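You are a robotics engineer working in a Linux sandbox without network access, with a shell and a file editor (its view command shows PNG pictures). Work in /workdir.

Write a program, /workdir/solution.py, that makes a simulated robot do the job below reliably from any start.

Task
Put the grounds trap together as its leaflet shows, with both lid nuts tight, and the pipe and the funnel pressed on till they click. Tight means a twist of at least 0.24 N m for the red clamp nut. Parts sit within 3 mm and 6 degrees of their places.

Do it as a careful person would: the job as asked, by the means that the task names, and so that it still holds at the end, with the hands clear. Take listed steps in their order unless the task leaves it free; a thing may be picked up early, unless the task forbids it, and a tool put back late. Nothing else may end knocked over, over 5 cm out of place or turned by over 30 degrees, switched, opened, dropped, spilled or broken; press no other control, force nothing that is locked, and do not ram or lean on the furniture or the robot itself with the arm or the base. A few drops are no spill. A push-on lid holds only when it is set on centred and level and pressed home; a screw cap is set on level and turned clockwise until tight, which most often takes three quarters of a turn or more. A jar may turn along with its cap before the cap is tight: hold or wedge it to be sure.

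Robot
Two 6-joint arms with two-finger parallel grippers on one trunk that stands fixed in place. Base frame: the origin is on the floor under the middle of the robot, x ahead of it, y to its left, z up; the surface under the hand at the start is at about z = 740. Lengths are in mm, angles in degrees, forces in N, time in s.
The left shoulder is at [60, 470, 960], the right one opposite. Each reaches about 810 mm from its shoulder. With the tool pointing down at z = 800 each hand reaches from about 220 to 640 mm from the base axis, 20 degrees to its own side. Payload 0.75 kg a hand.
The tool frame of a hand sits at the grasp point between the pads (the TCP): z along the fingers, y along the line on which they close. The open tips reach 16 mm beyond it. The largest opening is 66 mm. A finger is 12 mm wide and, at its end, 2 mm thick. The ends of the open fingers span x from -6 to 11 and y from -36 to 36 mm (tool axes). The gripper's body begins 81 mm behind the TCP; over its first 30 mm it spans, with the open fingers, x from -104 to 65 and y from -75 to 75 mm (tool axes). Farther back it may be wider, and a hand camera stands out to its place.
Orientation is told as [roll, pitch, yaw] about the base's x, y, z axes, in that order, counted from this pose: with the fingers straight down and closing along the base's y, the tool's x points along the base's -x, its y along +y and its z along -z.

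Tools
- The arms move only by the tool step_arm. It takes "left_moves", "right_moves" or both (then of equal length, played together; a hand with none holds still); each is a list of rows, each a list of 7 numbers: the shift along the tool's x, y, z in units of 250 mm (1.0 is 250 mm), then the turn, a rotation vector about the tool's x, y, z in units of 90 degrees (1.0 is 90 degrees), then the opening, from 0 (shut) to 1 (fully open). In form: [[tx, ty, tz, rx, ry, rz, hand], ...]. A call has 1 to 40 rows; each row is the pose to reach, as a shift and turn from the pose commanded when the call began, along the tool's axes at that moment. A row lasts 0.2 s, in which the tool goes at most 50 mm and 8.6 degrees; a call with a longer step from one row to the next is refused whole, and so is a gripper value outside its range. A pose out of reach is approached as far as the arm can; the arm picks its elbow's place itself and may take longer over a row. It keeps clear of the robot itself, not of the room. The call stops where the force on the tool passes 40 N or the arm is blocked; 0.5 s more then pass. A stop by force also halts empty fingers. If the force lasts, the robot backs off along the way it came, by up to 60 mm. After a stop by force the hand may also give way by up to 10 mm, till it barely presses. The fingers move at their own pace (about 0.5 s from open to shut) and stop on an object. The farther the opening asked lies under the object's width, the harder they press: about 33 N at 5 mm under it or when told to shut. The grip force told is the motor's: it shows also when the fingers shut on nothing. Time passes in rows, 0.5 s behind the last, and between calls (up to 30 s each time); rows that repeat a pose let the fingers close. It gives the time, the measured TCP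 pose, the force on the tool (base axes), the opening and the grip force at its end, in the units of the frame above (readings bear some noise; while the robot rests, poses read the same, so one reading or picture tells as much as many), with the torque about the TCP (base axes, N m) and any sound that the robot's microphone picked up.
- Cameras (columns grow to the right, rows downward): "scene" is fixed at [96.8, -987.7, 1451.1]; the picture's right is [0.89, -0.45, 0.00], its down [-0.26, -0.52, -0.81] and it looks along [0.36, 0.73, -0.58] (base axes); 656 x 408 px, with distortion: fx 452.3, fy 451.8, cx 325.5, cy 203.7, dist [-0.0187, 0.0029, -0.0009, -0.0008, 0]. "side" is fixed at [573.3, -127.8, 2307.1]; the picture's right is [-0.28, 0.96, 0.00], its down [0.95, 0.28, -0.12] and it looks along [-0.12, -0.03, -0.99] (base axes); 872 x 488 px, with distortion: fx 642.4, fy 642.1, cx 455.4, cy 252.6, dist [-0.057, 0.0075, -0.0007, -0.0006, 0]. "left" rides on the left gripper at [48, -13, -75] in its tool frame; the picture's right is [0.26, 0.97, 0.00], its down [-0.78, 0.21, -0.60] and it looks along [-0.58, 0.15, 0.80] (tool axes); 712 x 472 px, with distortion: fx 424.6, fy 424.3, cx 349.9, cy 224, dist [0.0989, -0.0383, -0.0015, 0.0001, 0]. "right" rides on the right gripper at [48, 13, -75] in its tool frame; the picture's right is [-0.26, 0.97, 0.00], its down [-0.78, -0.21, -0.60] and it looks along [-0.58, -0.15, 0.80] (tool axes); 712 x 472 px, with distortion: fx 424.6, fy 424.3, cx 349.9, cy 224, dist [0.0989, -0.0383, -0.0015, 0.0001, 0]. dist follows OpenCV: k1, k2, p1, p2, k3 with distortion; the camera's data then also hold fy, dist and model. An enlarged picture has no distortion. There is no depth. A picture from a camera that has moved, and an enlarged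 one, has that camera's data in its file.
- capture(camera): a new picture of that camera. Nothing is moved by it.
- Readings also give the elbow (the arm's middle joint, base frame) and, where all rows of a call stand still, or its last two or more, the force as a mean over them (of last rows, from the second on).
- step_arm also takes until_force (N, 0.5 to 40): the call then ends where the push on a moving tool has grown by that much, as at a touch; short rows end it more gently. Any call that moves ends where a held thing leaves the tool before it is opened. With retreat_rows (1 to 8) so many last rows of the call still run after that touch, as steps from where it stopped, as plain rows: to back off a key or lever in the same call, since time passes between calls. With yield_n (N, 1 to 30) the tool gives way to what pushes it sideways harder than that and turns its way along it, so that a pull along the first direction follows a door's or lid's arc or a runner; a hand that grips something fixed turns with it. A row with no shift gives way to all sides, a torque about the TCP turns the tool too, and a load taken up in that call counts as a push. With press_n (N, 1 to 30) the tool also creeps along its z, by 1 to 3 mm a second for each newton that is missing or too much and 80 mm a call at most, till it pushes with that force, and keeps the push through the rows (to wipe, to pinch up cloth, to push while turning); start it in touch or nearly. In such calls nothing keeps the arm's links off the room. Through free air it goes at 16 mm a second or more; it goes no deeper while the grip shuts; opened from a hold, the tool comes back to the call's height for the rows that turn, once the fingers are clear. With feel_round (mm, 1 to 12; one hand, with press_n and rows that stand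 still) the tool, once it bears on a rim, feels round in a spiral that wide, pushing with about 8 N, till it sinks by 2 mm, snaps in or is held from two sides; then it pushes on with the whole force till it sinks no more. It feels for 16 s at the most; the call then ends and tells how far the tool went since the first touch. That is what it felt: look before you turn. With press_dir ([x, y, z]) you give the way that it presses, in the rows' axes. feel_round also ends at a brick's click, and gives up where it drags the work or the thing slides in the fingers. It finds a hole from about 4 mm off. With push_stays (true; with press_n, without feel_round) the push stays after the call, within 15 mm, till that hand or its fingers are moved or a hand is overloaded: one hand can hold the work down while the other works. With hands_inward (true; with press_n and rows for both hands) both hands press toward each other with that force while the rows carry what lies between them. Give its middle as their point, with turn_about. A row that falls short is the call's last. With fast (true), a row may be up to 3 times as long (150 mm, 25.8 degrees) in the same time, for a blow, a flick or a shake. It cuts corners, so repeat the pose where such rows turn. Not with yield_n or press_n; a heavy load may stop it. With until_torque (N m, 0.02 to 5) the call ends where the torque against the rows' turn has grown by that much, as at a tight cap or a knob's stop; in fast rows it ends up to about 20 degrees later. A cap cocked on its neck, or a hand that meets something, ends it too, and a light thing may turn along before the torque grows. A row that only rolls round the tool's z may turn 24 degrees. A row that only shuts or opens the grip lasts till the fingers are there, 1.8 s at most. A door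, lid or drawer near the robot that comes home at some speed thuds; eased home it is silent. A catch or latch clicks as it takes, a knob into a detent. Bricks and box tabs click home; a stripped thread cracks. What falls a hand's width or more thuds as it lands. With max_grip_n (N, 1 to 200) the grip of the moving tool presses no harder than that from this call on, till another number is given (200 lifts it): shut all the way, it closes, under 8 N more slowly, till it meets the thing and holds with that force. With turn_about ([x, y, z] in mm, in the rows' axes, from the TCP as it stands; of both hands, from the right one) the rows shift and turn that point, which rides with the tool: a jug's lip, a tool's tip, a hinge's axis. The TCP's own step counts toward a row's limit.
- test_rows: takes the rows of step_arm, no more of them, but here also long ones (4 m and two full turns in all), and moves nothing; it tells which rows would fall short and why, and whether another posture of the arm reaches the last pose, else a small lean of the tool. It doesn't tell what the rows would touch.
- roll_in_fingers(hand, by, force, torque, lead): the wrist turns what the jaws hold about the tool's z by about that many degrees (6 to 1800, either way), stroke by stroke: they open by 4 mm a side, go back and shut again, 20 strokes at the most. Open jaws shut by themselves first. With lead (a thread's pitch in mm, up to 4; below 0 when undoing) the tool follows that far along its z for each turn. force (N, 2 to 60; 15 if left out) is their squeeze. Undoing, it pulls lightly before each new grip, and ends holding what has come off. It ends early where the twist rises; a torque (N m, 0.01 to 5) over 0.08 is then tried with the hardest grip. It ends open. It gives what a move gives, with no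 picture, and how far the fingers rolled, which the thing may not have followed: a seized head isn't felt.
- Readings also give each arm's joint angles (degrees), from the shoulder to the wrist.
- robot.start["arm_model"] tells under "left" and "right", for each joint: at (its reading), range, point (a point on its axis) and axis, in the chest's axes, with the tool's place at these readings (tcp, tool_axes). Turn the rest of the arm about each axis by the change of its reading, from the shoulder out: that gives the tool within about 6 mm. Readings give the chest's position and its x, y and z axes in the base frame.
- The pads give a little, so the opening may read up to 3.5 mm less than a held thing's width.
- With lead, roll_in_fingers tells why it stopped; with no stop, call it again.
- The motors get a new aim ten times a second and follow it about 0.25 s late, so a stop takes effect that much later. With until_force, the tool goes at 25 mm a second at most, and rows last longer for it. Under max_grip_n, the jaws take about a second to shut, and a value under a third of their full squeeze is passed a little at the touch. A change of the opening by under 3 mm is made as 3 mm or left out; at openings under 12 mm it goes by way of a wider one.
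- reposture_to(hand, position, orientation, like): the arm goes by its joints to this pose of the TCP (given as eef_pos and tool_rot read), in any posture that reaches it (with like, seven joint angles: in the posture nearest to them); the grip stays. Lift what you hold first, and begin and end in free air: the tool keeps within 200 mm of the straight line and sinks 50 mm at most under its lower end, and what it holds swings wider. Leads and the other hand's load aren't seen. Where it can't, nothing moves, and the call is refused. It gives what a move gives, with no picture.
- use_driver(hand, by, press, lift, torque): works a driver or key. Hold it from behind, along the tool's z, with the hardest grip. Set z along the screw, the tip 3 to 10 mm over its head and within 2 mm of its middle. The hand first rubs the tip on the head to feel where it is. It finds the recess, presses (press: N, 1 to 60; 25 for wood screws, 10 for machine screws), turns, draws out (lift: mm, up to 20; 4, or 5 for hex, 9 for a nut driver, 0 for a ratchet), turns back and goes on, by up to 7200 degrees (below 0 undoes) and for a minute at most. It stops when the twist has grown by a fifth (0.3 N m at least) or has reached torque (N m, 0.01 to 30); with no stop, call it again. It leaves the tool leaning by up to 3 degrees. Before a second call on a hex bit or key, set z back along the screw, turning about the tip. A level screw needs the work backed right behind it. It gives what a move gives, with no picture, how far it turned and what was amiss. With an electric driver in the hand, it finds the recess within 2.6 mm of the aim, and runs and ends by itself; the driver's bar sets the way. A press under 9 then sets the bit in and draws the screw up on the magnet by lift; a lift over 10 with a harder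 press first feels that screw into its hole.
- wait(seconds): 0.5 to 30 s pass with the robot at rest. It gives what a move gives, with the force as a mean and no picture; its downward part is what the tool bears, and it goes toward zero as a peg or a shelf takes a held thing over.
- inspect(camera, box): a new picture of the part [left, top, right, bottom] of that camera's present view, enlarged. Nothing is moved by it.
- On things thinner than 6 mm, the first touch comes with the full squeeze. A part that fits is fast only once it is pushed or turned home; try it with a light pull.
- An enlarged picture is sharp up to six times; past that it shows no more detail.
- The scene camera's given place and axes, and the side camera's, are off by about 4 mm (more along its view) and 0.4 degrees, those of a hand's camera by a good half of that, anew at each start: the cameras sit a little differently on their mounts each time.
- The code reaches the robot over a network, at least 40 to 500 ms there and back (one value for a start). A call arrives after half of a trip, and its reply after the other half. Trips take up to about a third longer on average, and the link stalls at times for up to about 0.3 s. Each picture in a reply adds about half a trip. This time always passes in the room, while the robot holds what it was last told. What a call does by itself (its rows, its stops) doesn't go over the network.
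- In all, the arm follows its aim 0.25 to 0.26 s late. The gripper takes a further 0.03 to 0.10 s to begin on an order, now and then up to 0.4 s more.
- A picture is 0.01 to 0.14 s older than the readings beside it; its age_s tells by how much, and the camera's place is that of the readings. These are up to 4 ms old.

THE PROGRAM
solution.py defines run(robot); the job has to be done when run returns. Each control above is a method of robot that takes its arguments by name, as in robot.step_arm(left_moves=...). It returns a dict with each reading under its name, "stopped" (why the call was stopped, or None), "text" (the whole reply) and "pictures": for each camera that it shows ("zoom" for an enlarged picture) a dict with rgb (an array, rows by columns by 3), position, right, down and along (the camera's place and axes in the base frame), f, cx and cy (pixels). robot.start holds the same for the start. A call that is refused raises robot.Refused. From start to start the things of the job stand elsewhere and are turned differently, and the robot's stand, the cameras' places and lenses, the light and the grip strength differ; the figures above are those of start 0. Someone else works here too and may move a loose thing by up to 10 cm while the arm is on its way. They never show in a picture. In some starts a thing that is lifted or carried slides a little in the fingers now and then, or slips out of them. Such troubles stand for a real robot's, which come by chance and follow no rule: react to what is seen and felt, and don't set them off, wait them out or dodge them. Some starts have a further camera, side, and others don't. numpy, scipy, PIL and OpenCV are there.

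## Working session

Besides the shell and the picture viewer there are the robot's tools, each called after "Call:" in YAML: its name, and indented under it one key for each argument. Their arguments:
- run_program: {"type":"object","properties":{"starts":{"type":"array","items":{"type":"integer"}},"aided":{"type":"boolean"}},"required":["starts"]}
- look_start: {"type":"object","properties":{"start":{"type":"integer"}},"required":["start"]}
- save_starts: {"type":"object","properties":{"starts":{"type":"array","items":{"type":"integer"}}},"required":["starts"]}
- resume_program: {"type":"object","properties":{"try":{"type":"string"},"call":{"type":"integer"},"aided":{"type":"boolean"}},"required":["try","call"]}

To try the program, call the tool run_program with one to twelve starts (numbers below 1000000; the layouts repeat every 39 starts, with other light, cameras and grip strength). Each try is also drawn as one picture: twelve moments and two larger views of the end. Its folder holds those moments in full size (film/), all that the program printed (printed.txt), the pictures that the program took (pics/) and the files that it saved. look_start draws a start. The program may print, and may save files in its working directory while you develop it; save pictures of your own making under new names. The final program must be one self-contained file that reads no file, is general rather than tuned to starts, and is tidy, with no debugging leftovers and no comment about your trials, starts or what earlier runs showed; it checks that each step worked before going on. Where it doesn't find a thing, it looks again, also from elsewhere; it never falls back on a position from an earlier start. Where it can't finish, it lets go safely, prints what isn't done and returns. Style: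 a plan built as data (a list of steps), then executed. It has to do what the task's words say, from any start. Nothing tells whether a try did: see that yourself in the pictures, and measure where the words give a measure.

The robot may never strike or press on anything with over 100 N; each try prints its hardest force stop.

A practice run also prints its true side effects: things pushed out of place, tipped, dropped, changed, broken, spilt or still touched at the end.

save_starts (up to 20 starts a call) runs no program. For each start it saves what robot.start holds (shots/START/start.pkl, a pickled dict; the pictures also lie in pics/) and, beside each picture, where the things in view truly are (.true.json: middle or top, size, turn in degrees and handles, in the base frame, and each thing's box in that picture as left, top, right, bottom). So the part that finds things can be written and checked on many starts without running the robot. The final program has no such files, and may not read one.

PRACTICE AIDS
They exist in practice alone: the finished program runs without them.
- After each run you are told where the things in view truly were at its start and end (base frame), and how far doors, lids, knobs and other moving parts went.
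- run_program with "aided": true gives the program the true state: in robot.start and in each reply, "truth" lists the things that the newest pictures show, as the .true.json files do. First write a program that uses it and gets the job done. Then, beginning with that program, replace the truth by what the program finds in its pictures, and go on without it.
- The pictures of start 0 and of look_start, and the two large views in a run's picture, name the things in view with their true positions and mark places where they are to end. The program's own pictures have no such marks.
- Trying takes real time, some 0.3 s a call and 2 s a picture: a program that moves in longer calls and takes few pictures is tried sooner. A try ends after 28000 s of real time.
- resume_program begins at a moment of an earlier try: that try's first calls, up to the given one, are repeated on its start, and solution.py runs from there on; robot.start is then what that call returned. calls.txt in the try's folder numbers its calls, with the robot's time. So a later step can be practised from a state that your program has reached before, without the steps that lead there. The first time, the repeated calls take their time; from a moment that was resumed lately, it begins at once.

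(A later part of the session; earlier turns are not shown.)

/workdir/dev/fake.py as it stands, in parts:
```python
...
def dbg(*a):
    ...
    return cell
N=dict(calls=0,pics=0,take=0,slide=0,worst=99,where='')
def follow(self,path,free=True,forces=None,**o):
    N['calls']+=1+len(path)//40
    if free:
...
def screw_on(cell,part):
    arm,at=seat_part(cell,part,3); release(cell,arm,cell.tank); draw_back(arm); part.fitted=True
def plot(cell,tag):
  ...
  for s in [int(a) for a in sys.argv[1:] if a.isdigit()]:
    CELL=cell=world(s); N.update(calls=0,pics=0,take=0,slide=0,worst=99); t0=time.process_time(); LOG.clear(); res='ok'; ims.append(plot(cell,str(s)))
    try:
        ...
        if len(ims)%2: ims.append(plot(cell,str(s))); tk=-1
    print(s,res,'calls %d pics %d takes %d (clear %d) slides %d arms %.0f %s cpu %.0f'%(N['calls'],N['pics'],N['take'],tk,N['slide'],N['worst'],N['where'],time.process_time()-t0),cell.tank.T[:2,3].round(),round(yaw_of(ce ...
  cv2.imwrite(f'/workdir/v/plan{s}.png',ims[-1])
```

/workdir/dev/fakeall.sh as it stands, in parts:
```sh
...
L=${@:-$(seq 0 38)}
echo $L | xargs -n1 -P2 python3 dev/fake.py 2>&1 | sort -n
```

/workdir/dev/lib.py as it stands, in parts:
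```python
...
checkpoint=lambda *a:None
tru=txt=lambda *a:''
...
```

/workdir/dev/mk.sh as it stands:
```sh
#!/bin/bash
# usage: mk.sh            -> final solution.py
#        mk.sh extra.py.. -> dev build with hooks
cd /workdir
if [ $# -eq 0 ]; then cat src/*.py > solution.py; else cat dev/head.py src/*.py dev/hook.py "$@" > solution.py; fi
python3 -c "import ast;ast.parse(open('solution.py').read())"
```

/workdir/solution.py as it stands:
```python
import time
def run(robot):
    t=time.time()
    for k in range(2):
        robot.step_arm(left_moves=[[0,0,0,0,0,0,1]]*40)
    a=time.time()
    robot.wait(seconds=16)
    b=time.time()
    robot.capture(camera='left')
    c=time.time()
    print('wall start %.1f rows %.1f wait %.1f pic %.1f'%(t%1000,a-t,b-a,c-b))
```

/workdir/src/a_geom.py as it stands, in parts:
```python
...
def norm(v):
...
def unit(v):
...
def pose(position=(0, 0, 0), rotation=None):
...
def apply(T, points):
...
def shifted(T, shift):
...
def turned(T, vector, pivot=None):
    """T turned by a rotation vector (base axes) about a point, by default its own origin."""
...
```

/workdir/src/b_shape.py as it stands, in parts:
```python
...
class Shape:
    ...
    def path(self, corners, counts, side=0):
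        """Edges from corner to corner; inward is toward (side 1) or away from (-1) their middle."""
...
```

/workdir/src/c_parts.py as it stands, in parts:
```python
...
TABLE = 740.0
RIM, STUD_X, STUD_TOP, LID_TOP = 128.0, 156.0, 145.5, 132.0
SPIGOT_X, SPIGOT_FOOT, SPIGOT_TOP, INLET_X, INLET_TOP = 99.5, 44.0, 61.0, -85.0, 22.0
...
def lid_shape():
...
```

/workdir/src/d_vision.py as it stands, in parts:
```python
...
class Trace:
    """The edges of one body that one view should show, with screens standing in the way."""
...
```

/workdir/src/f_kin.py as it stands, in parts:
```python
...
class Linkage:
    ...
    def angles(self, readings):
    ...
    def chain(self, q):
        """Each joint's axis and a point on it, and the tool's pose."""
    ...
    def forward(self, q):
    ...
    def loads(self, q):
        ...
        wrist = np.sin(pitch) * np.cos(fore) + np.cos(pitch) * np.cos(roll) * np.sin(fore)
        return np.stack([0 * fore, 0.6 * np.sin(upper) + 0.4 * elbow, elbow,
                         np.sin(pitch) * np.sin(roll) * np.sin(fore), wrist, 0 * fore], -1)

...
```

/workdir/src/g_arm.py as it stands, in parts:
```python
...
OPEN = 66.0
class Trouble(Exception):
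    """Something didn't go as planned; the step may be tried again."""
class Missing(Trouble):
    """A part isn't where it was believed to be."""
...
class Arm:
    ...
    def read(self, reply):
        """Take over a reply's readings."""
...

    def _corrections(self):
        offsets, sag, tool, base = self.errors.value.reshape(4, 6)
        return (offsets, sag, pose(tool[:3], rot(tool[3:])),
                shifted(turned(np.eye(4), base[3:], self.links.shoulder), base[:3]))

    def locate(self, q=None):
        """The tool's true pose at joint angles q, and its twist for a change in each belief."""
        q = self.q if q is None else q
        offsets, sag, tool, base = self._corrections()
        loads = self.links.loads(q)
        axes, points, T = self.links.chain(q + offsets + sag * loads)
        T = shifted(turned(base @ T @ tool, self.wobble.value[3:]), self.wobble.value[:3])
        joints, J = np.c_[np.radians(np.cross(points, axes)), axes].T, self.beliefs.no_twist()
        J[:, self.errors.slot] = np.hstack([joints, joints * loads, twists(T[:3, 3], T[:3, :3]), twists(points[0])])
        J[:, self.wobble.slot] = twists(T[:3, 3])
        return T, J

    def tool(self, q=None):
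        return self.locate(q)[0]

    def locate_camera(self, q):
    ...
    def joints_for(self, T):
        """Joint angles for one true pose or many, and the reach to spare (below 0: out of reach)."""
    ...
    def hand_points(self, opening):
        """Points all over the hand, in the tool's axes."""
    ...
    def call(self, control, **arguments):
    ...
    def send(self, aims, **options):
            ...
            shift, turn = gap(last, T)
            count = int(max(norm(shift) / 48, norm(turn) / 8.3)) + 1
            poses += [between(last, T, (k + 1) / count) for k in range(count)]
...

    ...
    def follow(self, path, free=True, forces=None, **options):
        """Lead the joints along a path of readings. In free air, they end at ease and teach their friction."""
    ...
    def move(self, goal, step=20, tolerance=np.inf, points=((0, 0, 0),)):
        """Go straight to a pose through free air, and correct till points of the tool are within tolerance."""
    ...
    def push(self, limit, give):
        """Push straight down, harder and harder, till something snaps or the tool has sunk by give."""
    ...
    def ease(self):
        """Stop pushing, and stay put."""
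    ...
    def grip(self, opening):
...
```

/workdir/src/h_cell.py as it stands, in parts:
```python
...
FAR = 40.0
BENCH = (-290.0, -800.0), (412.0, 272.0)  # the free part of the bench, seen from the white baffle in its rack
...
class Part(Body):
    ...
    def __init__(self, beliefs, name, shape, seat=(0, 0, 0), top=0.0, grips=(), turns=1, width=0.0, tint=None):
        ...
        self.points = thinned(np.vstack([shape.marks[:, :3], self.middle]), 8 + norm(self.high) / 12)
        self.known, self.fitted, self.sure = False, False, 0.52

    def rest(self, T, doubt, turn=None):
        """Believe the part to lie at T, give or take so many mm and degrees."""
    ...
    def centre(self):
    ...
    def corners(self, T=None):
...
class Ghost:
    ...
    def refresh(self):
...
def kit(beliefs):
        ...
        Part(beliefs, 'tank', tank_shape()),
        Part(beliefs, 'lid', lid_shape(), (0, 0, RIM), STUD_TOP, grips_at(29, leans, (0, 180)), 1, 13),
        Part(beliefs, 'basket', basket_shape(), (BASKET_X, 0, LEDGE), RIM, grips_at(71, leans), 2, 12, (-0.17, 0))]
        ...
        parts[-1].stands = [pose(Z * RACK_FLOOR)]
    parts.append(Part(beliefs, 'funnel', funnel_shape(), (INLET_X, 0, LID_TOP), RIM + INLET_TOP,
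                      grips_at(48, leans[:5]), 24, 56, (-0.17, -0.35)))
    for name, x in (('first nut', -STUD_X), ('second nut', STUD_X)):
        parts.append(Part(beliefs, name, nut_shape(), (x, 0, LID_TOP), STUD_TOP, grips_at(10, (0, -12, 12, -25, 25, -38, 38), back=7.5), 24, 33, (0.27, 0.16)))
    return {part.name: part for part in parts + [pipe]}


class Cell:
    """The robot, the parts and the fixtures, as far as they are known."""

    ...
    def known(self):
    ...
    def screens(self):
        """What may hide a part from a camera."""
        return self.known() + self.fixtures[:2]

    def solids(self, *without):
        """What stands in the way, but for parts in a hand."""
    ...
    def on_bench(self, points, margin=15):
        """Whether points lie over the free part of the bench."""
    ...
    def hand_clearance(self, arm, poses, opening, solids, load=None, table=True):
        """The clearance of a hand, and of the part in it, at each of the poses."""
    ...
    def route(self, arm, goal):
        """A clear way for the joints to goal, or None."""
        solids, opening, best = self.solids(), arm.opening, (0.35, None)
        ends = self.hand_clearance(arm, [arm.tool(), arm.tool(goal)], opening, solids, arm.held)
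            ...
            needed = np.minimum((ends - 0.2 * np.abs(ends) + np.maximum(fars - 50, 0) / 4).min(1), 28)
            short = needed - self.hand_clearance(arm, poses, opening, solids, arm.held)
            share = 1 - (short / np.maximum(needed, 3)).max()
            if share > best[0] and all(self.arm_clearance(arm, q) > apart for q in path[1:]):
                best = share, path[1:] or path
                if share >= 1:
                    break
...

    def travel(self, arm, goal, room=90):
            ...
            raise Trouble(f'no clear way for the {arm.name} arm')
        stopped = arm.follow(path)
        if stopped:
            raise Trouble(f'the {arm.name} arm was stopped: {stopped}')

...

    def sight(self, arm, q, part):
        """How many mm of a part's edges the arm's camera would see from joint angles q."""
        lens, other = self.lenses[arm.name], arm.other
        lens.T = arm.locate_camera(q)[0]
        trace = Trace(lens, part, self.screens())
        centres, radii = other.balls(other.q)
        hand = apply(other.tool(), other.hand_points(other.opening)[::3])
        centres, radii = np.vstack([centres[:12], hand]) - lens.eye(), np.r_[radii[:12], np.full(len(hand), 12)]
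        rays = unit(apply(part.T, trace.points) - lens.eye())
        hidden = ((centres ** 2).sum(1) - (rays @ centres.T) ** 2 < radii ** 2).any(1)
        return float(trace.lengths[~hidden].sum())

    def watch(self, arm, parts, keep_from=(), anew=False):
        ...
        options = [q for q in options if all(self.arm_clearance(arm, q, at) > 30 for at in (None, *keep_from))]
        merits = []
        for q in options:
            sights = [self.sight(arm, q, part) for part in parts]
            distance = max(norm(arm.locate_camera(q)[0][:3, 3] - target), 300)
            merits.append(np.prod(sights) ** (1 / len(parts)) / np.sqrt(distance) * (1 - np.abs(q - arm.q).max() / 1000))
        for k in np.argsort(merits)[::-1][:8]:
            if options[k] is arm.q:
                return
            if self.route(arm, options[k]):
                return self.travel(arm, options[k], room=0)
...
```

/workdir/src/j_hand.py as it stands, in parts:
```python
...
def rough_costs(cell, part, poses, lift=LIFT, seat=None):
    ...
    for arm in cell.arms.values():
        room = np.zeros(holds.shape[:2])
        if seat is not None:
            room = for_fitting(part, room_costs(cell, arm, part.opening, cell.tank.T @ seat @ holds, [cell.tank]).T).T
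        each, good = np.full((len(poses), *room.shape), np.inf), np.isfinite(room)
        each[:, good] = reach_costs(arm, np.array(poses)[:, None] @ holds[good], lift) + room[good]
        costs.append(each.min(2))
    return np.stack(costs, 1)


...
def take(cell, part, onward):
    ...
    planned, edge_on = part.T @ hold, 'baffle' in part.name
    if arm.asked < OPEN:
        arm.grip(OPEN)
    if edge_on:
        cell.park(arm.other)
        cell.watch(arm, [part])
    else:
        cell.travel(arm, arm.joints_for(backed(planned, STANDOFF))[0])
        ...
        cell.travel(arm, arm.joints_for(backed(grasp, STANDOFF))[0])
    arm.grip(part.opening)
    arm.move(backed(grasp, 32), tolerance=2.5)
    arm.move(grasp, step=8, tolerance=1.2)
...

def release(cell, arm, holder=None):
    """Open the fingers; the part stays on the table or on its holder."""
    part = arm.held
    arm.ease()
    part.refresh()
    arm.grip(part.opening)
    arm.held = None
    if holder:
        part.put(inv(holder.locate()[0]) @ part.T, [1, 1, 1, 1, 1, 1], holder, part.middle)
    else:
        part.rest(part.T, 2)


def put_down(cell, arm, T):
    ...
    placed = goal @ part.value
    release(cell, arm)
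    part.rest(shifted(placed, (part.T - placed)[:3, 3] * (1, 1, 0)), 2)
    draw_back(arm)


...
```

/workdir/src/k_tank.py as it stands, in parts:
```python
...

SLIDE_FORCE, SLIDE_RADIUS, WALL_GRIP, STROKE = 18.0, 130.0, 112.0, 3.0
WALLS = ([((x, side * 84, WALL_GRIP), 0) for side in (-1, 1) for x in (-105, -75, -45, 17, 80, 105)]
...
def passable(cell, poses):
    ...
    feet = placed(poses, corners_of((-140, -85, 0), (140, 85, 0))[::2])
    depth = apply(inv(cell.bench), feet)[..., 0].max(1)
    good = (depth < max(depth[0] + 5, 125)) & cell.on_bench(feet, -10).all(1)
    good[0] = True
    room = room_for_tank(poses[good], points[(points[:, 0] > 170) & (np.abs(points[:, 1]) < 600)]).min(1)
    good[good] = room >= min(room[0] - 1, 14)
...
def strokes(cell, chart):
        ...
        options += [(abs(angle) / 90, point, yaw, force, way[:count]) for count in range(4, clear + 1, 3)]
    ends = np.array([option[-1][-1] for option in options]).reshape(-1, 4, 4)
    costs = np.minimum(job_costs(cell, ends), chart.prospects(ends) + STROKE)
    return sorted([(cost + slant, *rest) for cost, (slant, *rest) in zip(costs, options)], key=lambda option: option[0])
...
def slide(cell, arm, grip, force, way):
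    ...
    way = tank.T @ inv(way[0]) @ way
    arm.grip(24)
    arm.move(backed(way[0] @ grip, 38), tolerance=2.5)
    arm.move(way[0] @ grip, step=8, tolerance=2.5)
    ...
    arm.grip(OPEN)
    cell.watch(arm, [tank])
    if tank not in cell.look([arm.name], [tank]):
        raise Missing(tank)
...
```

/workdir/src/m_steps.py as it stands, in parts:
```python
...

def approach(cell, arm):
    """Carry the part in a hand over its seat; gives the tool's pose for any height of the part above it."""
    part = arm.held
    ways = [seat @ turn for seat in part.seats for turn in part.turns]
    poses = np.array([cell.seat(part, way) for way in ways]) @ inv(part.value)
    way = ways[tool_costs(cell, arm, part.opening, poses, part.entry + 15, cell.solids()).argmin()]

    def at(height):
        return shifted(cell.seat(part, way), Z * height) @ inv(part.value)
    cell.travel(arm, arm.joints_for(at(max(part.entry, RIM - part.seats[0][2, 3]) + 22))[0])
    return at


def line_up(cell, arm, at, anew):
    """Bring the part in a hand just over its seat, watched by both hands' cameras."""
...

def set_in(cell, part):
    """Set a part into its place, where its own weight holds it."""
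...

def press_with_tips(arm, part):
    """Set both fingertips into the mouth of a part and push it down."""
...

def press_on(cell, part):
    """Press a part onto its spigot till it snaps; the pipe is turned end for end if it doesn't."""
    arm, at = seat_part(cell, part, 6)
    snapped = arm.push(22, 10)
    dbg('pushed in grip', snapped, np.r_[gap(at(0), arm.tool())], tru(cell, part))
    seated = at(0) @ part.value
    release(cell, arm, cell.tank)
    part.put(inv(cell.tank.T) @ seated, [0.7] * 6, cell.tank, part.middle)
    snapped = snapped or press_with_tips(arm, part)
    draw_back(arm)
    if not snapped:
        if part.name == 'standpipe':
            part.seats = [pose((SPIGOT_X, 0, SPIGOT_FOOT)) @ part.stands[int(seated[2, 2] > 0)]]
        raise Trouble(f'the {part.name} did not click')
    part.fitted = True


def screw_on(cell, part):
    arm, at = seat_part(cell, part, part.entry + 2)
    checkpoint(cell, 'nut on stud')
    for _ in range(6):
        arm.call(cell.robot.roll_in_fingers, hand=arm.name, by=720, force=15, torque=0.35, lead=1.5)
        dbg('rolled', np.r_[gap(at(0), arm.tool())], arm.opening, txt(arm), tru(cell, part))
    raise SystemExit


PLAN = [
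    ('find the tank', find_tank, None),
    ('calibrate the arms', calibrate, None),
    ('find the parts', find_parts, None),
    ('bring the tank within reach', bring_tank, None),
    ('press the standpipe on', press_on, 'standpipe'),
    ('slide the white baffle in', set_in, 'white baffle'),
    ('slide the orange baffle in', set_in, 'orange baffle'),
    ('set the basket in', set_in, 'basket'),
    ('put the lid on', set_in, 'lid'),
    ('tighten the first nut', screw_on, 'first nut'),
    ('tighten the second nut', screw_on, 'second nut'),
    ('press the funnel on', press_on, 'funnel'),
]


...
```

```bash
cd /workdir && cp -r src old/src_0955 && python3 - <<'E'
def sub(p,a,b,n=1):
    s=open(p).read(); assert s.count(a)>=1,(p,a); assert n!=1 or s.count(a)==1,(p,a,s.count(a)); open(p,'w').write(s.replace(a,b))
sub('src/c_parts.py','RIM, STUD_X, STUD_TOP, LID_TOP = 128.0, 156.0, 145.5, 132.0','RIM, STUD_X, STUD_TOP, LID_SEAT, LID_TOP = 128.0, 156.0, 145.5, 130.0, 134.0')
sub('src/h_cell.py',"lid_shape(), (0, 0, RIM), STUD_TOP","lid_shape(), (0, 0, LID_SEAT), STUD_TOP")
sub('src/h_cell.py',"RIM + INLET_TOP","LID_SEAT + INLET_TOP")
sub('src/h_cell.py',"back=7.5)","back=9)")
# pacing
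sub('src/g_arm.py',"count = int(max(norm(shift) / 48, norm(turn) / 8.3)) + 1","count = int(max(norm(shift) / 48, norm(turn) / 8.3) / (2.5 if options.get('fast') else 1)) + 1")
sub('src/h_cell.py','''            short = needed - self.hand_clearance(arm, poses, opening, solids, arm.held)
            share = 1 - (short / np.maximum(needed, 3)).max()
            if share > best[0] and all(self.arm_clearance(arm, q) > apart for q in path[1:]):
                best = share, path[1:] or path
''','''            room = self.hand_clearance(arm, poses, opening, solids, arm.held)
            share = 1 - ((needed - room) / np.maximum(needed, 3)).max()
            if share > best[0] and all(self.arm_clearance(arm, q) > apart for q in path[1:]):
                best = share, paced(np.array(path), poses, room, *(36, 7) if arm.held else (50, 17))
''')
sub('src/h_cell.py','''        solids, opening, best = self.solids(), arm.opening, (0.35, None)''','''        solids, opening, best = self.solids(), max(arm.opening, arm.asked), (0.35, None)''')
sub('src/h_cell.py','''        stopped = arm.follow(path)
''','''        stopped = arm.follow(path, fast=not arm.held)
''')
sub('src/h_cell.py','''class Cell:
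''','''def paced(path, poses, room, stride, turn):
    """A path's joint angles a row apart, with at most so many mm and degrees to a row; slower in little room."""
    steps = np.linalg.norm([gap(a, b) for a, b in zip(poses, poses[1:])], axis=2) if len(path) > 1 else np.zeros((0, 2))
    rows = np.maximum((steps / (stride, turn)).max(1), np.abs(np.diff(path, axis=0)).max(1) / turn)
    times = np.r_[0, np.cumsum(rows * np.where(room[1:] < FAR, 1.7, 1))]
    count = int(times[-1]) + 3
    speeds = np.minimum(np.minimum(np.arange(count), np.arange(count)[::-1]) * 0.35 + 0.35, 1)
    return list(np.array([np.interp(np.cumsum(speeds) / speeds.sum() * times[-1], times, joint) for joint in path.T]).T)


class Cell:
''')
sub('src/j_hand.py','''    if arm.asked < OPEN:
        arm.grip(OPEN)
''','''    arm.asked = OPEN
''')
sub('src/j_hand.py','''    arm.grip(part.opening)
    arm.move(backed(grasp, 32), tolerance=2.5)''','''    arm.asked = part.opening
    arm.move(backed(grasp, 32), tolerance=2.5)''')
sub('src/k_tank.py','''    arm.grip(24)
    arm.move(backed(way[0] @ grip, 38)''','''    arm.asked = 24
    arm.move(backed(way[0] @ grip, 38)''')
sub('src/k_tank.py','''    cell.park(arm.other)
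    cell.travel(arm, arm.joints_for(backed(tank.T @ grip''','''    cell.park(arm.other)
    arm.asked = OPEN
    cell.travel(arm, arm.joints_for(backed(tank.T @ grip''')
sub('src/k_tank.py','''    arm.grip(OPEN)
    cell.watch(arm, [tank])
''','''    cell.watch(arm, [tank])
''')
sub('src/h_cell.py','''        self.known()
        target = parts[0].centre()
''','''        self.known()
        target, arm.asked = parts[0].centre(), OPEN
''')
sub('src/h_cell.py','''            if options[k] is arm.q:
                return
''','''            if options[k] is arm.q:
                return arm.grip(OPEN) if arm.opening < OPEN - 3 else None
''')
E
grep -n "opening" src/h_cell.py
```

```text
32:        self.width, self.opening = width, min(width + 16, OPEN)
172:    def hand_clearance(self, arm, poses, opening, solids, load=None, table=True):
174:        points = arm.hand_points(opening)
202:        solids, opening, best = self.solids(), max(arm.opening, arm.asked), (0.35, None)
203:        ends = self.hand_clearance(arm, [arm.tool(), arm.tool(goal)], opening, solids, arm.held)
216:            room = self.hand_clearance(arm, poses, opening, solids, arm.held)
274:            for hull in finger_hulls(arm.opening) + body_hulls(arm.side) * (arm.name != camera):
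295:        return options[self.hand_clearance(arm, poses, arm.opening, self.solids()) > 30] if len(poses) else options
303:        hand = apply(other.tool(), other.hand_points(other.opening)[::3])
323:                return arm.grip(OPEN) if arm.opening < OPEN - 3 else None
```

```bash
cd /workdir && python3 - <<'E'
def sub(p,a,b,n=1):
    s=open(p).read(); assert s.count(a)>=1,(p,a); assert n!=1 or s.count(a)==1,(p,a,s.count(a)); open(p,'w').write(s.replace(a,b))
sub('src/j_hand.py','''def release(cell, arm, holder=None):
    """Open the fingers; the part stays on the table or on its holder."""
    part = arm.held
    arm.ease()
    part.refresh()
    arm.grip(part.opening)
    arm.held = None
    if holder:
        part.put(inv(holder.locate()[0]) @ part.T, [1, 1, 1, 1, 1, 1], holder, part.middle)
    else:
        part.rest(part.T, 2)
''','''def release(arm):
    arm.ease()
    arm.held.refresh()
    arm.grip(arm.held.opening)
    arm.held = None
''')
sub('src/j_hand.py','''    release(cell, arm)
''','''    release(arm)
''')
s=open('src/m_steps.py').read()
a=s.index('def approach('); b=s.index('def line_up(')
s=s[:a]+'''def approach(cell, arm):
    """Carry the part in a hand over its seat; gives the tool's pose for any height of the part above it."""
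    part = arm.held
    ways = [seat @ turn for seat in part.seats for turn in part.turns]
    poses = np.array([cell.seat(part, way) for way in ways]) @ inv(part.value)
    part.way = ways[tool_costs(cell, arm, part.opening, poses, part.entry + 15, cell.solids()).argmin()]

    def at(height):
        return shifted(cell.seat(part, part.way), Z * height) @ inv(part.value)
    cell.travel(arm, arm.joints_for(at(max(part.entry, RIM - part.seats[0][2, 3]) + 22))[0])
    return at


'''+s[b:]
a=s.index('def set_in('); b=s.index('def press_with_tips(')
s=s[:a]+'''def expect_seated(cell, part, slack=1.0):
    """Believe a part to be in its seat, give or take the play that it has there."""
    play, lean = 2.5 if part.name == 'basket' else 1, 1.5 if 'baffle' in part.name else 0.3
    seat = inv(cell.tank.locate()[0]) @ cell.seat(part, part.way)
    part.put(seat, slack * np.array([play, play, 0.5, lean, lean, play / 2]), cell.tank, part.middle)


def confirm(cell, arm, part):
    """Make sure by eye that a part sits in its place."""
    arm.grip(OPEN)
    for tries in range(4):
        if tries:
            cell.watch((arm, arm.other)[tries % 2], [part], anew=True)
        expect_seated(cell, part, 1 if tries < 2 else 5)
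        bases = [cell.tank] + [cell.lid] * cell.lid.fitted
        around = part.corners()
        if part in cell.look([arm.other.name, arm.name], bases + [part], np.vstack([around - 40, around + 40])):
            break
    else:
        raise Missing(part, 'is not in its place')
    seat = cell.seat(part, part.way)
    off, turn = norm(part.centre() - apply(seat, part.middle)), gap(seat, part.T)[1]
    dbg('confirm', part.name, inv(seat)[:3, :3] @ (part.centre() - apply(seat, part.middle)), turn, tru(cell, part))
    if off > (2.2 if part.name == 'basket' else 4) or norm(turn[:2] if len(part.turns) > 2 else turn) > 4:
        raise Trouble(f'the {part.name} sits {off:.1f} mm off its place')
    part.fitted = True


def set_in(cell, part):
    """Set a part into its place, where its own weight holds it."""
    arm, _ = seat_part(cell, part, 3.5)
    release(arm)
    expect_seated(cell, part)
    draw_back(arm)
    confirm(cell, arm, part)


'''+s[b:]
a=s.index('def press_on('); b=s.index('PLAN = [')
s=s[:a]+'''def press_on(cell, part):
    """Press a part onto its spigot till it snaps; the pipe is turned end for end if it doesn't."""
    arm, at = seat_part(cell, part, 6)
    snapped = arm.push(22, 10)
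    dbg('pushed in grip', snapped, np.r_[gap(at(0), arm.tool())], tru(cell, part))
    release(arm)
    expect_seated(cell, part)
    snapped = snapped or press_with_tips(arm, part)
    draw_back(arm)
    dbg('pressed', snapped, tru(cell, part))
    if not snapped:
        if part.name == 'standpipe':
            part.seats = [pose((SPIGOT_X, 0, SPIGOT_FOOT)) @ part.stands[int(part.way[2, 2] > 0)]]
        raise Trouble(f'the {part.name} did not click')
    part.fitted = True


def screw_on(cell, part):
    pair_nuts(cell, cell.tank.T)
    arm, at = seat_part(cell, part, part.entry + 2)
    checkpoint(cell, 'nut on stud')
    arm.ease()
    for _ in range(8):
        arm.call(cell.robot.roll_in_fingers, hand=arm.name, by=360, force=15, torque=0.35, lead=1.25)
        dbg('rolled', np.r_[gap(at(0), arm.tool())], arm.opening, arm.torque, txt(arm), tru(cell, part), {k: v for k, v in arm.reply.items() if k[:4] not in ('left', 'righ', 'text', 'trut', 'ches')})
        if 'twist' in arm.reply['text'] or 'tight' in arm.reply['text']:
            break
    arm.held, arm.asked, arm.in_step = None, arm.opening, False
    arm.commanded = arm.links.forward(arm.q)
    expect_seated(cell, part)
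    draw_back(arm)
    try:
        confirm(cell, arm, part)
    except Trouble as t:
        dbg(t)
        part.fitted = True


def withdraw(cell):
    for arm in cell.arms.values():
        cell.park(arm)


'''+s[b:]
s=s.replace('''    ('press the funnel on', press_on, 'funnel'),
''','''    ('press the funnel on', press_on, 'funnel'),
    ('take the hands away', withdraw, None),
''')
open('src/m_steps.py','w').write(s)
sub('src/h_cell.py',"self.known, self.fitted, self.sure = False, False, 0.52","self.known, self.fitted, self.sure, self.way = False, False, 0.52, self.seats[0]")
sub('dev/fake.py',"release(cell,arm,cell.tank); draw_back(arm)","release(arm); expect_seated(cell,part); draw_back(arm)")
sub('dev/fake.py',"N['calls']+=1+len(path)//40","N['calls']+=1+len(path)//40; N['rows']+=len(path)+3*free")
sub('dev/fake.py',"N=dict(calls=0,","N=dict(rows=0,calls=0,")
sub('dev/fake.py',"N.update(calls=0,","N.update(rows=0,calls=0,")
sub('dev/fake.py',"'calls %d pics %d takes","'rows %d'%N['rows'],'calls %d pics %d takes")
E
cat > /tmp/prof.py <<'E'
import sys,cProfile,pstats
sys.argv=['fake.py','9']
cProfile.run(open('/workdir/dev/fake.py').read(),'/tmp/p.out')
pstats.Stats('/tmp/p.out').sort_stats('cumtime').print_stats(38)
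E
OMP_NUM_THREADS=1 python3 /tmp/prof.py | cut -c1-150 | grep -v "^$"
```

```text
9 ok rows 1680 calls 162 pics 53 takes 11 (clear 3) slides 1 arms 34 take cpu 63 [343.  90.] 63 maxcost 16
Wed Dec 30 09:59:16 2026    /tmp/p.out
         13799971 function calls (13781086 primitive calls) in 73.741 seconds
   Ordered by: cumulative time
   List reduced from 2625 to 38 due to restriction <38>
   ncalls  tottime  percall  cumtime  percall filename:lineno(function)
    416/1    0.012    0.000   73.745   73.745 {built-in method builtins.exec}
        1    0.000    0.000   47.550   47.550 /workdir/src/k_tank.py:153(bring_tank)
      893    0.025    0.000   31.634    0.035 /workdir/src/h_cell.py:172(hand_clearance)
      896    5.941    0.007   30.503    0.034 /workdir/src/h_cell.py:159(clearance)
      330    0.068    0.000   30.070    0.091 /workdir/src/j_hand.py:25(room_costs)
      174    0.272    0.002   28.643    0.165 /workdir/src/j_hand.py:48(rough_costs)
       94    0.006    0.000   27.148    0.289 /workdir/src/j_hand.py:61(fitting_costs)
        8    0.001    0.000   24.046    3.006 /workdir/src/m_steps.py:93(seat_part)
        1    0.000    0.000   23.768   23.768 <string>:47(clear_way)
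        1    0.003    0.003   23.768   23.768 /workdir/src/k_tank.py:119(clear_way)
     2051   17.597    0.009   22.348    0.011 /workdir/src/b_shape.py:71(distances)
        8    0.008    0.001   19.996    2.500 /workdir/src/k_tank.py:37(job_costs)
       11    0.032    0.003   18.321    1.666 /workdir/src/h_cell.py:309(watch)
        8    0.002    0.000   15.050    1.881 /workdir/src/m_steps.py:49(line_up)
       53    0.049    0.001   13.475    0.254 /workdir/src/h_cell.py:200(route)
        3    0.000    0.000   12.878    4.293 /workdir/src/j_hand.py:212(move_on)
      173    0.005    0.000   12.859    0.074 /workdir/src/j_hand.py:33(tool_costs)
       79    0.003    0.000   12.758    0.161 /workdir/src/j_hand.py:41(grip_costs)
        4    0.000    0.000   12.167    3.042 /workdir/src/m_steps.py:138(set_in)
    15438    0.591    0.000   12.084    0.001 /workdir/src/g_arm.py:140(locate)
    43/38    0.002    0.000   11.475    0.302 /workdir/src/h_cell.py:224(travel)
      525    0.529    0.001   11.079    0.021 /workdir/src/j_hand.py:15(reach_costs)
     1011    0.354    0.000   10.645    0.011 /workdir/src/h_cell.py:297(sight)
        2    0.131    0.065   10.211    5.105 /workdir/src/k_tank.py:53(__init__)
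    12892    0.037    0.000   10.196    0.001 /workdir/src/g_arm.py:152(tool)
      770    3.319    0.004   10.007    0.013 /workdir/src/g_arm.py:159(joints_for)
        3    0.012    0.004    7.921    2.640 /workdir/src/j_hand.py:176(stopover)
   313632    6.665    0.000    6.665    0.000 {method 'reduce' of 'numpy.ufunc' objects}
     5629    0.229    0.000    6.665    0.001 /workdir/src/h_cell.py:179(arm_clearance)
        2    0.000    0.000    6.662    3.331 /workdir/src/m_steps.py:164(press_on)
       11    0.000    0.000    6.522    0.593 <string>:41(take)
       11    0.002    0.000    6.522    0.593 /workdir/src/j_hand.py:79(take)
     1031    0.414    0.000    6.471    0.006 /workdir/src/d_vision.py:150(__init__)
        2    0.001    0.001    6.035    3.017 /workdir/src/k_tank.py:104(next_stroke)
        2    0.048    0.024    6.003    3.002 /workdir/src/k_tank.py:89(strokes)
        8    0.000    0.000    5.958    0.745 /workdir/src/j_hand.py:221(fetch)
     4491    0.008    0.000    5.855    0.001 {built-in method builtins.all}
```

```bash
cd /workdir && python3 - <<'E'
def sub(p,a,b,n=1):
    s=open(p).read(); assert s.count(a)>=1,(p,a); assert n!=1 or s.count(a)==1,(p,a,s.count(a)); open(p,'w').write(s.replace(a,b))
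sub('src/j_hand.py','''        room = np.zeros(holds.shape[:2])
        if seat is not None:
            room = for_fitting(part, room_costs(cell, arm, part.opening, cell.tank.T @ seat @ holds, [cell.tank]).T).T
''','''        room = np.zeros(holds.shape[:2])
        if seat is not None:
            key = arm.name, seat.tobytes()
            if key not in part.rooms:
                part.rooms[key] = room_costs(cell, arm, part.opening, cell.tank.T @ seat @ holds, [cell.tank])
            room = for_fitting(part, part.rooms[key].T).T
''')
sub('src/h_cell.py',"self.known, self.fitted, self.sure, self.way = False, False, 0.52, self.seats[0]","self.known, self.fitted, self.sure, self.way, self.rooms = False, False, 0.52, self.seats[0], {}")
sub('src/g_arm.py','''    def _corrections(self):
        offsets, sag, tool, base = self.errors.value.reshape(4, 6)
        return (offsets, sag, pose(tool[:3], rot(tool[3:])),
                shifted(turned(np.eye(4), base[3:], self.links.shoulder), base[:3]))

    def locate(self, q=None):
        """The tool's true pose at joint angles q, and its twist for a change in each belief."""
        q = self.q if q is None else q
        offsets, sag, tool, base = self._corrections()
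        loads = self.links.loads(q)
        axes, points, T = self.links.chain(q + offsets + sag * loads)
        T = shifted(turned(base @ T @ tool, self.wobble.value[3:]), self.wobble.value[:3])
''','''    def _corrections(self):
        offsets, sag, tool, base = self.errors.value.reshape(4, 6)
        lean = rot(base[3:])
        return (offsets, sag, pose(tool[:3], rot(tool[3:])),
                pose(base[:3] + self.links.shoulder - lean @ self.links.shoulder, lean))

    def _true_chain(self, q):
        offsets, sag, tool, base = self._corrections()
        loads = self.links.loads(q)
        axes, points, T = self.links.chain(q + offsets + sag * loads)
        T = base @ T @ tool
        return loads, axes, points, pose(T[:3, 3] + self.wobble.value[:3], rot(self.wobble.value[3:]) @ T[:3, :3])

    def locate(self, q=None):
        """The tool's true pose at joint angles q, and its twist for a change in each belief."""
        loads, axes, points, T = self._true_chain(self.q if q is None else q)
''')
sub('src/g_arm.py','''        return self.locate(q)[0]
''','''        return self._true_chain(self.q if q is None else q)[-1]
''')
sub('src/f_kin.py','''        return np.stack([0 * fore, 0.6 * np.sin(upper) + 0.4 * elbow, elbow,
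                         np.sin(pitch) * np.sin(roll) * np.sin(fore), wrist, 0 * fore], -1)''','''        return np.moveaxis(np.array([0 * fore, 0.6 * np.sin(upper) + 0.4 * elbow, elbow,
                                     np.sin(pitch) * np.sin(roll) * np.sin(fore), wrist, 0 * fore]), 0, -1)''')
sub('src/h_cell.py','''    def sight(self, arm, q, part):
        """How many mm of a part's edges the arm's camera would see from joint angles q."""
        lens, other = self.lenses[arm.name], arm.other
        lens.T = arm.locate_camera(q)[0]
        trace = Trace(lens, part, self.screens())
        centres, radii = other.balls(other.q)
        hand = apply(other.tool(), other.hand_points(other.opening)[::3])
        centres, radii = np.vstack([centres[:12], hand]) - lens.eye(), np.r_[radii[:12], np.full(len(hand), 12)]
        rays = unit(apply(part.T, trace.points) - lens.eye())
        hidden = ((centres ** 2).sum(1) - (rays @ centres.T) ** 2 < radii ** 2).any(1)
        return float(trace.lengths[~hidden].sum())
''','''    def sights(self, arm, options, parts):
        """How good a view of all the parts the arm's camera has from each set of joint angles."""
        lens, other, screens, merits = self.lenses[arm.name], arm.other, self.screens(), []
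        centres, radii = other.balls(other.q)
        hand = apply(other.tool(), other.hand_points(other.opening)[::3])
        centres, radii = np.vstack([centres[:12], hand]), np.r_[radii[:12], np.full(len(hand), 12)]
        for q in options:
            lens.T, seen = arm.tool(q) @ arm.mount, 1.0
            for part in parts:
                trace, balls = Trace(lens, part, screens), centres - lens.eye()
                rays = unit(apply(part.T, trace.points) - lens.eye())
                hidden = ((balls ** 2).sum(1) - (rays @ balls.T) ** 2 < radii ** 2).any(1)
                seen *= trace.lengths[~hidden].sum() ** (1 / len(parts))
            merits.append(seen / np.sqrt(max(norm(lens.eye() - parts[0].centre()), 300)))
        return np.array(merits)
''')
sub('src/h_cell.py','''        merits = []
        for q in options:
            sights = [self.sight(arm, q, part) for part in parts]
            distance = max(norm(arm.locate_camera(q)[0][:3, 3] - target), 300)
            merits.append(np.prod(sights) ** (1 / len(parts)) / np.sqrt(distance) * (1 - np.abs(q - arm.q).max() / 1000))
''','''        merits = self.sights(arm, options, parts) * [1 - np.abs(q - arm.q).max() / 800 for q in options]
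''')
E
OMP_NUM_THREADS=1 python3 dev/fake.py 9; grep -n "sight(" src/*.py; dev/mk.sh /dev/null
```

```text
9 ok rows 1680 calls 162 pics 53 takes 11 (clear 3) slides 1 arms 34 take cpu 35 [343.  90.] 63 maxcost 16
```

```bash
cd /workdir && rm -rf /tmp/snap && mkdir -p /tmp/snap && (export OMP_NUM_THREADS=1 OPENBLAS_NUM_THREADS=1; nohup python3 dev/fake.py $(seq 0 38) > /tmp/fakeall.txt 2>&1 &) ; sleep 1; echo started
```

```text
started
```

Call:
run_program:
  starts: [41]
  aided: true

```text
start 41: the program ran to its end; ended at 284 s after 112 calls; force stops 0; side effects: none; picture: runs/028_start41/film.png
truly, at the start (base frame, mm): grounds trap tank middle [438.0, 85.0, 813.0], turned 95.0 degrees; white baffle middle [470.0, 297.0, 811.0], turned -90.0 degrees; orange baffle middle [470.0, 353.0, 811.0], turned -90.0 degrees; strainer basket middle [321.0, 461.0, 780.0], turned -92.0 degrees; trap lid middle [397.0, -272.0, 758.0], turned 9.0 degrees; white standpipe middle [254.0, 64.0, 759.0], turned 101.0 degrees; red clamp nut middle [237.0, -54.0, 748.0], turned -29.0 degrees; red clamp nut middle [294.0, 168.0, 748.0], turned -50.0 degrees; blue inlet funnel middle [264.0, 274.0, 765.0], turned 59.0 degrees
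truly, at the end (base frame, mm): grounds trap tank middle [306.0, 55.0, 813.0], turned 68.0 degrees; white baffle middle [470.0, 297.0, 811.0], turned -90.0 degrees; orange baffle middle [470.0, 353.0, 811.0], turned -90.0 degrees; strainer basket middle [321.0, 461.0, 780.0], turned -92.0 degrees; trap lid middle [397.0, -272.0, 758.0], turned 9.0 degrees; white standpipe middle [470.0, 445.0, 760.0], turned -45.0 degrees; red clamp nut middle [273.0, -162.0, 748.0], turned 76.0 degrees; red clamp nut middle [299.0, 335.0, 748.0], turned -19.0 degrees; blue inlet funnel middle [264.0, 274.0, 765.0], turned 59.0 degrees
truly, parts that move: brown mailer left inner wall turns from 90 (shut) to 0 (open) degrees: 0 at the start, 0 to 0 on the way, 0 at the end; brown mailer left wall top turns from 90 (shut) to 0 (open) degrees: 0 at the start, 0 to 0 on the way, 0 at the end; brown mailer left back ear turns from 90 (shut) to 0 (open) degrees: 0 at the start, 0 to 0 on the way, 0 at the end; brown mailer left outer wall turns from 90 (shut) to 0 (open) degrees: -0 at the start, -0 to -0 on the way, -0 at the end
y", line 1962, in prospects
    weight, total = (map_coordinates(layer, index, order=1, mode='grid-wrap')
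    ^^^^^^^^^^^^^
  File "solution.py", line 1962, in <genexpr>
    weight, total = (map_coordinates(layer, index, order=1, mode='grid-wrap')
                     ~~~~~~~~~~~~~~~^^^^^^^^^^^^^^^^^^^^^^^^^^^^^^^^^^^^^^^^^
    raise RuntimeError('input and output rank must be > 0')
RuntimeError: input and output rank must be > 0
```

```bash
cd /workdir; grep -v "  try" runs/028*/dbg.txt | cut -c1-420 | grep -v "look 0\|lined up" ; cat /tmp/fakeall.txt | cut -c1-170
```

```text
[0] == checkpoint step (<function find_tank at 0x7fa9f8b97420>, None) t=0 pics 0
[6] == checkpoint step (<function calibrate at 0x7fa9f8b974c0>, None) t=14 pics 1
[24] == checkpoint step (<function find_parts at 0x7fa9f8b97560>, None) t=62 pics 7
[53] == checkpoint step (<function bring_tank at 0x7fa9f8b97380>, None) t=137 pics 23
[53] chart [438.8  85.4] 95 stay 145.1 best 58.2 goal [350.7  52.8] 40 (array([315.4,  64.2]), '74')
[53] stopover standpipe [255.5  65.8 759.3] (array([470. , 445. , 759.5]), array([0.7, 0.7, 0. ]))
[59] grasp standpipe left 7 0 miss [-0.   0.6  1.4 -0.  -0.1 -0.2] open 37.8 cost 7.2
[64] put down True [-0.9  0.4  0.8  0.   0.4 -0.1] F [-0.6 -0.4 -0.8]
[68] stopover first nut [295.4 169.2 748. ] (array([300., 335., 748.]), array([0., 0., 1.]))
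[75] grasp first nut left 2 14 miss [ 0.5  0.1  0.7 -0.1 -0.   0.2] open 32.2 cost 11.9
[79] put down True [ 0.3 -0.2  0.4 -0.2 -0.  -0.1] F [0.2 1.1 7.7]
[83] stopover second nut [238.1 -55.  748. ] (array([ 275., -165.,  748.]), array([0., 0., 1.]))
[90] grasp second nut right 0 11 miss [ 0.1 -0.6 -0.3 -0.  -0.   0.2] open 31.8 cost 6.9
[95] put down True [-0.1  0.9  0.2  0.1  0.  -0. ] F [ 0.2 -0.7  3.9]
[107] slid left [-75.  84. 112.] [-0.3  1.   0. ] 31 miss [-11.    1.   -7.7   1.    0.9  -2. ] F [14.3 -1.  -4.9] 3.8
[112] Traceback (most recent call last):
  File "solution.py", line 2459, in guarded
    f(*a)
    ~^^^^
  File "solution.py", line 2311, in run
    if not carry_out(cell, step, part):
           ~~~~~~~~~^^^^^^^^^^^^^^^^^^
  File "solution.py", line 2454, in carry_out
    return _carry_out(cell, *a)
  File "solution.py", line 2299, in carry_out
    step(cell, *[cell.parts[part]] if part else [])
    ~~~~^^^^^^^^^^^^^^^^^^^^^^^^^^^^^^^^^^^^^^^^^^^
  File "solution.py", line 2045, in bring_tank
    stroke = next_stroke(cell, chart, cost - STROKE - count)
  File "solution.py", line 1993, in next_stroke
    for cost, point, yaw, force, way in strokes(cell, chart):
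                                        ~~~~~~~^^^^^^^^^^^^^
  File "solution.py", line 1987, in strokes
    costs = np.minimum(job_costs(cell, ends), chart.prospects(ends) + STROKE)
                                              ~~~~~~~~~~~~~~~^^^^^^
  File "solution.py", line 1962, in prospects
    weight, total = (map_coordinates(layer, index, order=1, mode='grid-wrap')
    ^^^^^^^^^^^^^
  File "solution.py", line 1962, in <genexpr>
    weight, total = (map_coordinates(layer, index, order=1, mode='grid-wrap')
                     ~~~~~~~~~~~~~~~^^^^^^^^^^^^^^^^^^^^^^^^^^^^^^^^^^^^^^^^^
    raise RuntimeError('input and output rank must be > 0')
RuntimeError: input and output rank must be > 0

[112] END t=283 pics 28 cpu 69
0 ok rows 1769 calls 184 pics 58 takes 12 (clear 4) slides 3 arms 24 park cpu 33 [310.  13.] -91 maxcost 14
1 ok rows 1762 calls 178 pics 56 takes 12 (clear 4) slides 2 arms 36 take cpu 30 [308. -19.] -100 maxcost 18
2 ok rows 1549 calls 160 pics 53 takes 11 (clear 3) slides 1 arms 31 watch cpu 31 [315.  64.] 73 maxcost 18
3 ok rows 1803 calls 192 pics 60 takes 12 (clear 4) slides 4 arms 23 park cpu 50 [308.  27.] -91 maxcost 14
4 FAIL press the standpipe on: the standpipe cannot be brought into a good grip rows 316 calls 30 pics 4 takes 2 (clear 2) slides 1 arms 99 park cpu 22 [350.  87.] -99 ma
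5 ok rows 1763 calls 182 pics 59 takes 11 (clear 3) slides 4 arms 39 take cpu 34 [324. -34.] -91 maxcost 25
6 ok rows 1446 calls 157 pics 53 takes 11 (clear 3) slides 1 arms 37 watch cpu 24 [347. -29.] -108 maxcost 19
7 ok rows 1744 calls 179 pics 56 takes 12 (clear 4) slides 2 arms 16 watch cpu 29 [314.  17.] -91 maxcost 14
8 ok rows 2119 calls 215 pics 62 takes 14 (clear 6) slides 4 arms 33 watch cpu 84 [366. 117.] 75 maxcost 17
```

```bash
cd /workdir && python3 dev/lg.py 028 100 112 | cut -c1-200; ls runs/028*/look; python3 dev/lk.py 028 112; grep "  try" runs/028*/dbg.txt | grep -v "match 0.00" | cut -c1-100 | tail -32
```

```text
100 step_ar r 18 {'fast': True} t 256.1 [241.9, -538.8, 1202.5] [0.0, -9.9, -20.0] F [0.7, -0.1, 0.5] op 49.0 0.1 
101 step_ar l 14 {'fast': True} t 259.7 [364.0, 3.8, 921.0] [0.7, -0.1, -88.8] F [-2.2, 4.1, -0.8] op 66.1 0.1 
102 capture {'camera': 'left'}
103 step_ar l 5  t 261.9 [363.1, 3.9, 888.8] [0.6, -0.1, -88.5] F [-1.6, 1.5, -0.6] op 24.5 0.1 
104 step_ar l 8  t 264.1 [361.6, 6.1, 849.5] [0.3, 0.1, -88.5] F [2.5, -3.4, -1.6] op 24.5 0.1 
105 step_ar l 4  t 265.6 [361.3, 5.7, 849.6] [0.5, 0.0, -88.6] F [2.1, -4.4, -0.7] op 24.5 0.0 
106 step_ar l 2  t 266.8 [362.2, 6.0, 849.3] [0.5, 0.0, -88.7] F [0.2, 0.6, -0.4] op 2.8 28.2 
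107 step_ar l 33  t 274.1 [203.6, 18.6, 844.4] [-0.6, 0.5, -112.4] F [14.3, -1.0, -4.9] op 3.8 28.0 
108 step_ar l 1  t 274.9 [201.8, 18.1, 844.5] [-0.7, 0.4, -113.6] F [-0.5, -3.2, 0.2] op 3.5 27.4 
109 step_ar l 2  t 276.1 [201.8, 18.2, 844.5] [-0.7, 0.4, -112.8] F [1.2, -1.5, 0.2] op 24.5 0.0 
110 step_ar l 11  t 279.0 [202.2, 17.0, 909.0] [-0.8, 0.6, -112.8] F [0.1, 0.1, -3.1] op 24.5 0.0 
111 step_ar l 14 {'fast': True} t 283.3 [158.4, 102.0, 958.7] [-46.6, 65.1, 114.7] F [0.9, 0.9, -0.1] op 65.8 0.0 
112 capture {'camera': 'left'}
009.jpg
009.pkl
012.jpg
012.pkl
014.jpg
014.pkl
018.jpg
018.pkl
021.jpg
021.pkl
024.jpg
024.pkl
056.jpg
056.pkl
071.jpg
071.pkl
086.jpg
086.pkl
102.jpg
102.pkl
112.jpg
112.pkl
[28]   try first nut [238.3 -52.9] 0 match 0.65 seen 230
[29]   try first nut [238.  -53.4] 0 match 0.51 seen 213
[29]   try second nut [238.1 -53.1] 0 match 0.65 seen 230
[30]   try second nut [237.9 -53.5] -0 match 0.51 seen 217
[30]   try standpipe [439. 264.] 0 match 0.72 seen 207
[30]   try standpipe [336. 159.] 90 match 0.76 seen 90
[30]   try standpipe [418. 315.] -90 match 0.55 seen 51
[34]   try basket [328.  458.2] 90 match 0.79 seen 1036
[35]   try basket [322.2 460.9] 88 match 0.80 seen 1033
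[35]   try orange baffle [466.  365.7] 95 match 0.71 seen 383
[36]   try orange baffle [471.2 350.5] 90 match 0.79 seen 377
[37]   try white baffle [471.5 295.2] 90 match 0.65 seen 570
[37]   try funnel [265.  276.6] 0 match 0.70 seen 347
[38]   try funnel [265.3 273.3] 0 match 0.80 seen 327
[38]   try standpipe [325. 502.] 0 match 0.44 seen 149
[38]   try standpipe [352. 485.] -90 match 0.45 seen 231
[38]   try standpipe [370. 411.] 90 match 0.45 seen 231
[41]   try lid [ 396. -270.] 11 match 0.85 seen 1839
[41]   try lid [ 384. -276.] 15 match 0.86 seen 1839
[41]   try lid [ 398.4 -271.3] 9 match 0.87 seen 1839
[41]   try lid [ 398.4 -271.3] -171 match 0.63 seen 1888
[41]   try standpipe [ 467. -320.] 0 match 0.53 seen 310
[41]   try standpipe [ 522. -339.] 90 match 0.54 seen 263
[41]   try standpipe [ 384. -289.] -90 match 0.42 seen 248
[41]   try standpipe [ 294.2 -349.1] 15 match 0.45 seen 263
[46]   try first nut [296.  170.7] 0 match 0.75 seen 153
[47]   try first nut [295.3 168.7] 0 match 0.67 seen 152
[47]   try standpipe [289.8  77.1] -165 match 0.70 seen 371
[47]   try standpipe [516.9 230.2] 75 match 0.50 seen 319
[49]   try standpipe [290.   71.3] -170 match 0.73 seen 335
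[52]   try second nut [239.1 -57.1] 0 match 0.69 seen 175
[53]   try second nut [237.1 -54. ] -0 match 0.64 seen 172
```

View /workdir/v/a.png

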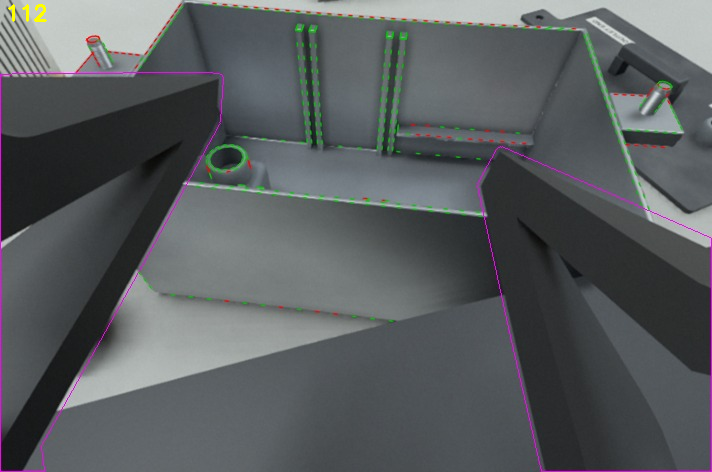

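```bash
cd /workdir && python3 - <<'E'
def sub(p,a,b,n=1):
    s=open(p).read(); assert s.count(a)>=1,(p,a); assert n!=1 or s.count(a)==1,(p,a,s.count(a)); open(p,'w').write(s.replace(a,b))
sub('src/k_tank.py','18.0, 130.0, 112.0, 3.0','11.0, 119.0, 112.0, 3.0')
sub('src/k_tank.py','''    depth = apply(inv(cell.bench), feet)[..., 0].max(1)
    good = (depth < max(depth[0] + 5, 125)) & cell.on_bench(feet, -10).all(1)
    good[0] = True
''','''    depths = apply(inv(cell.bench), feet)[..., 0]
    near, far = depths.min(1), depths.max(1)
    good = (near > min(near[0] - 1, BENCH[0][0])) & (far < max(far[0] + 5, 125)) & cell.on_bench(feet, -40).all(1)
    good[0] = True
''')
sub('src/k_tank.py','''    ends = np.array([option[-1][-1] for option in options]).reshape(-1, 4, 4)
''','''    ends = np.array([option[-1][-1] for option in options] + [here])
''')
sub('src/h_cell.py','''(0.27, 0.16)))
''','''(0.27, 0.16)))
        parts[-1].sure = 0.42
''')
E
dev/mk.sh /dev/null
```

```text
(no output)
```

Call:
run_program:
  starts: [45]
  aided: true

```text
start 45: the program ran to its end; ended at 1095 s after 490 calls; force stops 0; side effects: none; picture: runs/029_start45/film.png
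truly, at the start (base frame, mm): grounds trap tank middle [472.0, -83.0, 813.0], turned -90.0 degrees; white baffle middle [520.0, 147.0, 811.0], turned -90.0 degrees; orange baffle middle [520.0, 203.0, 811.0], turned -90.0 degrees; strainer basket middle [516.0, 303.0, 780.0], turned 75.0 degrees; trap lid middle [450.0, -455.0, 758.0], turned 93.0 degrees; white standpipe middle [400.0, 133.0, 759.0], turned 57.0 degrees; red clamp nut middle [311.0, -328.0, 748.0], turned 87.0 degrees; red clamp nut middle [280.0, 0.0, 748.0], turned -175.0 degrees; blue inlet funnel middle [299.0, -66.0, 765.0], turned 81.0 degrees; trap leaflet middle [740.0, -376.0, 873.0], turned -108.0 degrees
truly, at the end (base frame, mm): grounds trap tank middle [330.0, -19.0, 813.0], turned -95.0 degrees; white baffle middle [331.0, -4.0, 806.0], turned -95.0 degrees; orange baffle middle [326.0, -69.0, 807.0], turned -95.0 degrees; strainer basket middle [336.0, 60.0, 820.0], turned 85.0 degrees; trap lid middle [329.0, -18.0, 888.0], turned -95.0 degrees; white standpipe middle [322.0, -118.0, 819.0], turned 125.0 degrees; red clamp nut middle [267.0, -331.0, 748.0], turned 151.0 degrees; red clamp nut middle [354.0, 317.0, 748.0], turned 167.0 degrees; blue inlet funnel middle [336.0, 67.0, 900.0], turned 108.0 degrees
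truly, parts that move: brown mailer left inner wall turns from 90 (shut) to 0 (open) degrees: 0 at the start, 0 to 0 on the way, 0 at the end; brown mailer left wall top turns from 90 (shut) to 0 (open) degrees: 0 at the start, 0 to 0 on the way, 0 at the end; brown mailer left outer wall turns from 90 (shut) to 0 (open) degrees: -0 at the start, -0 to -0 on the way, -0 at the end
the standpipe is not where it was
```

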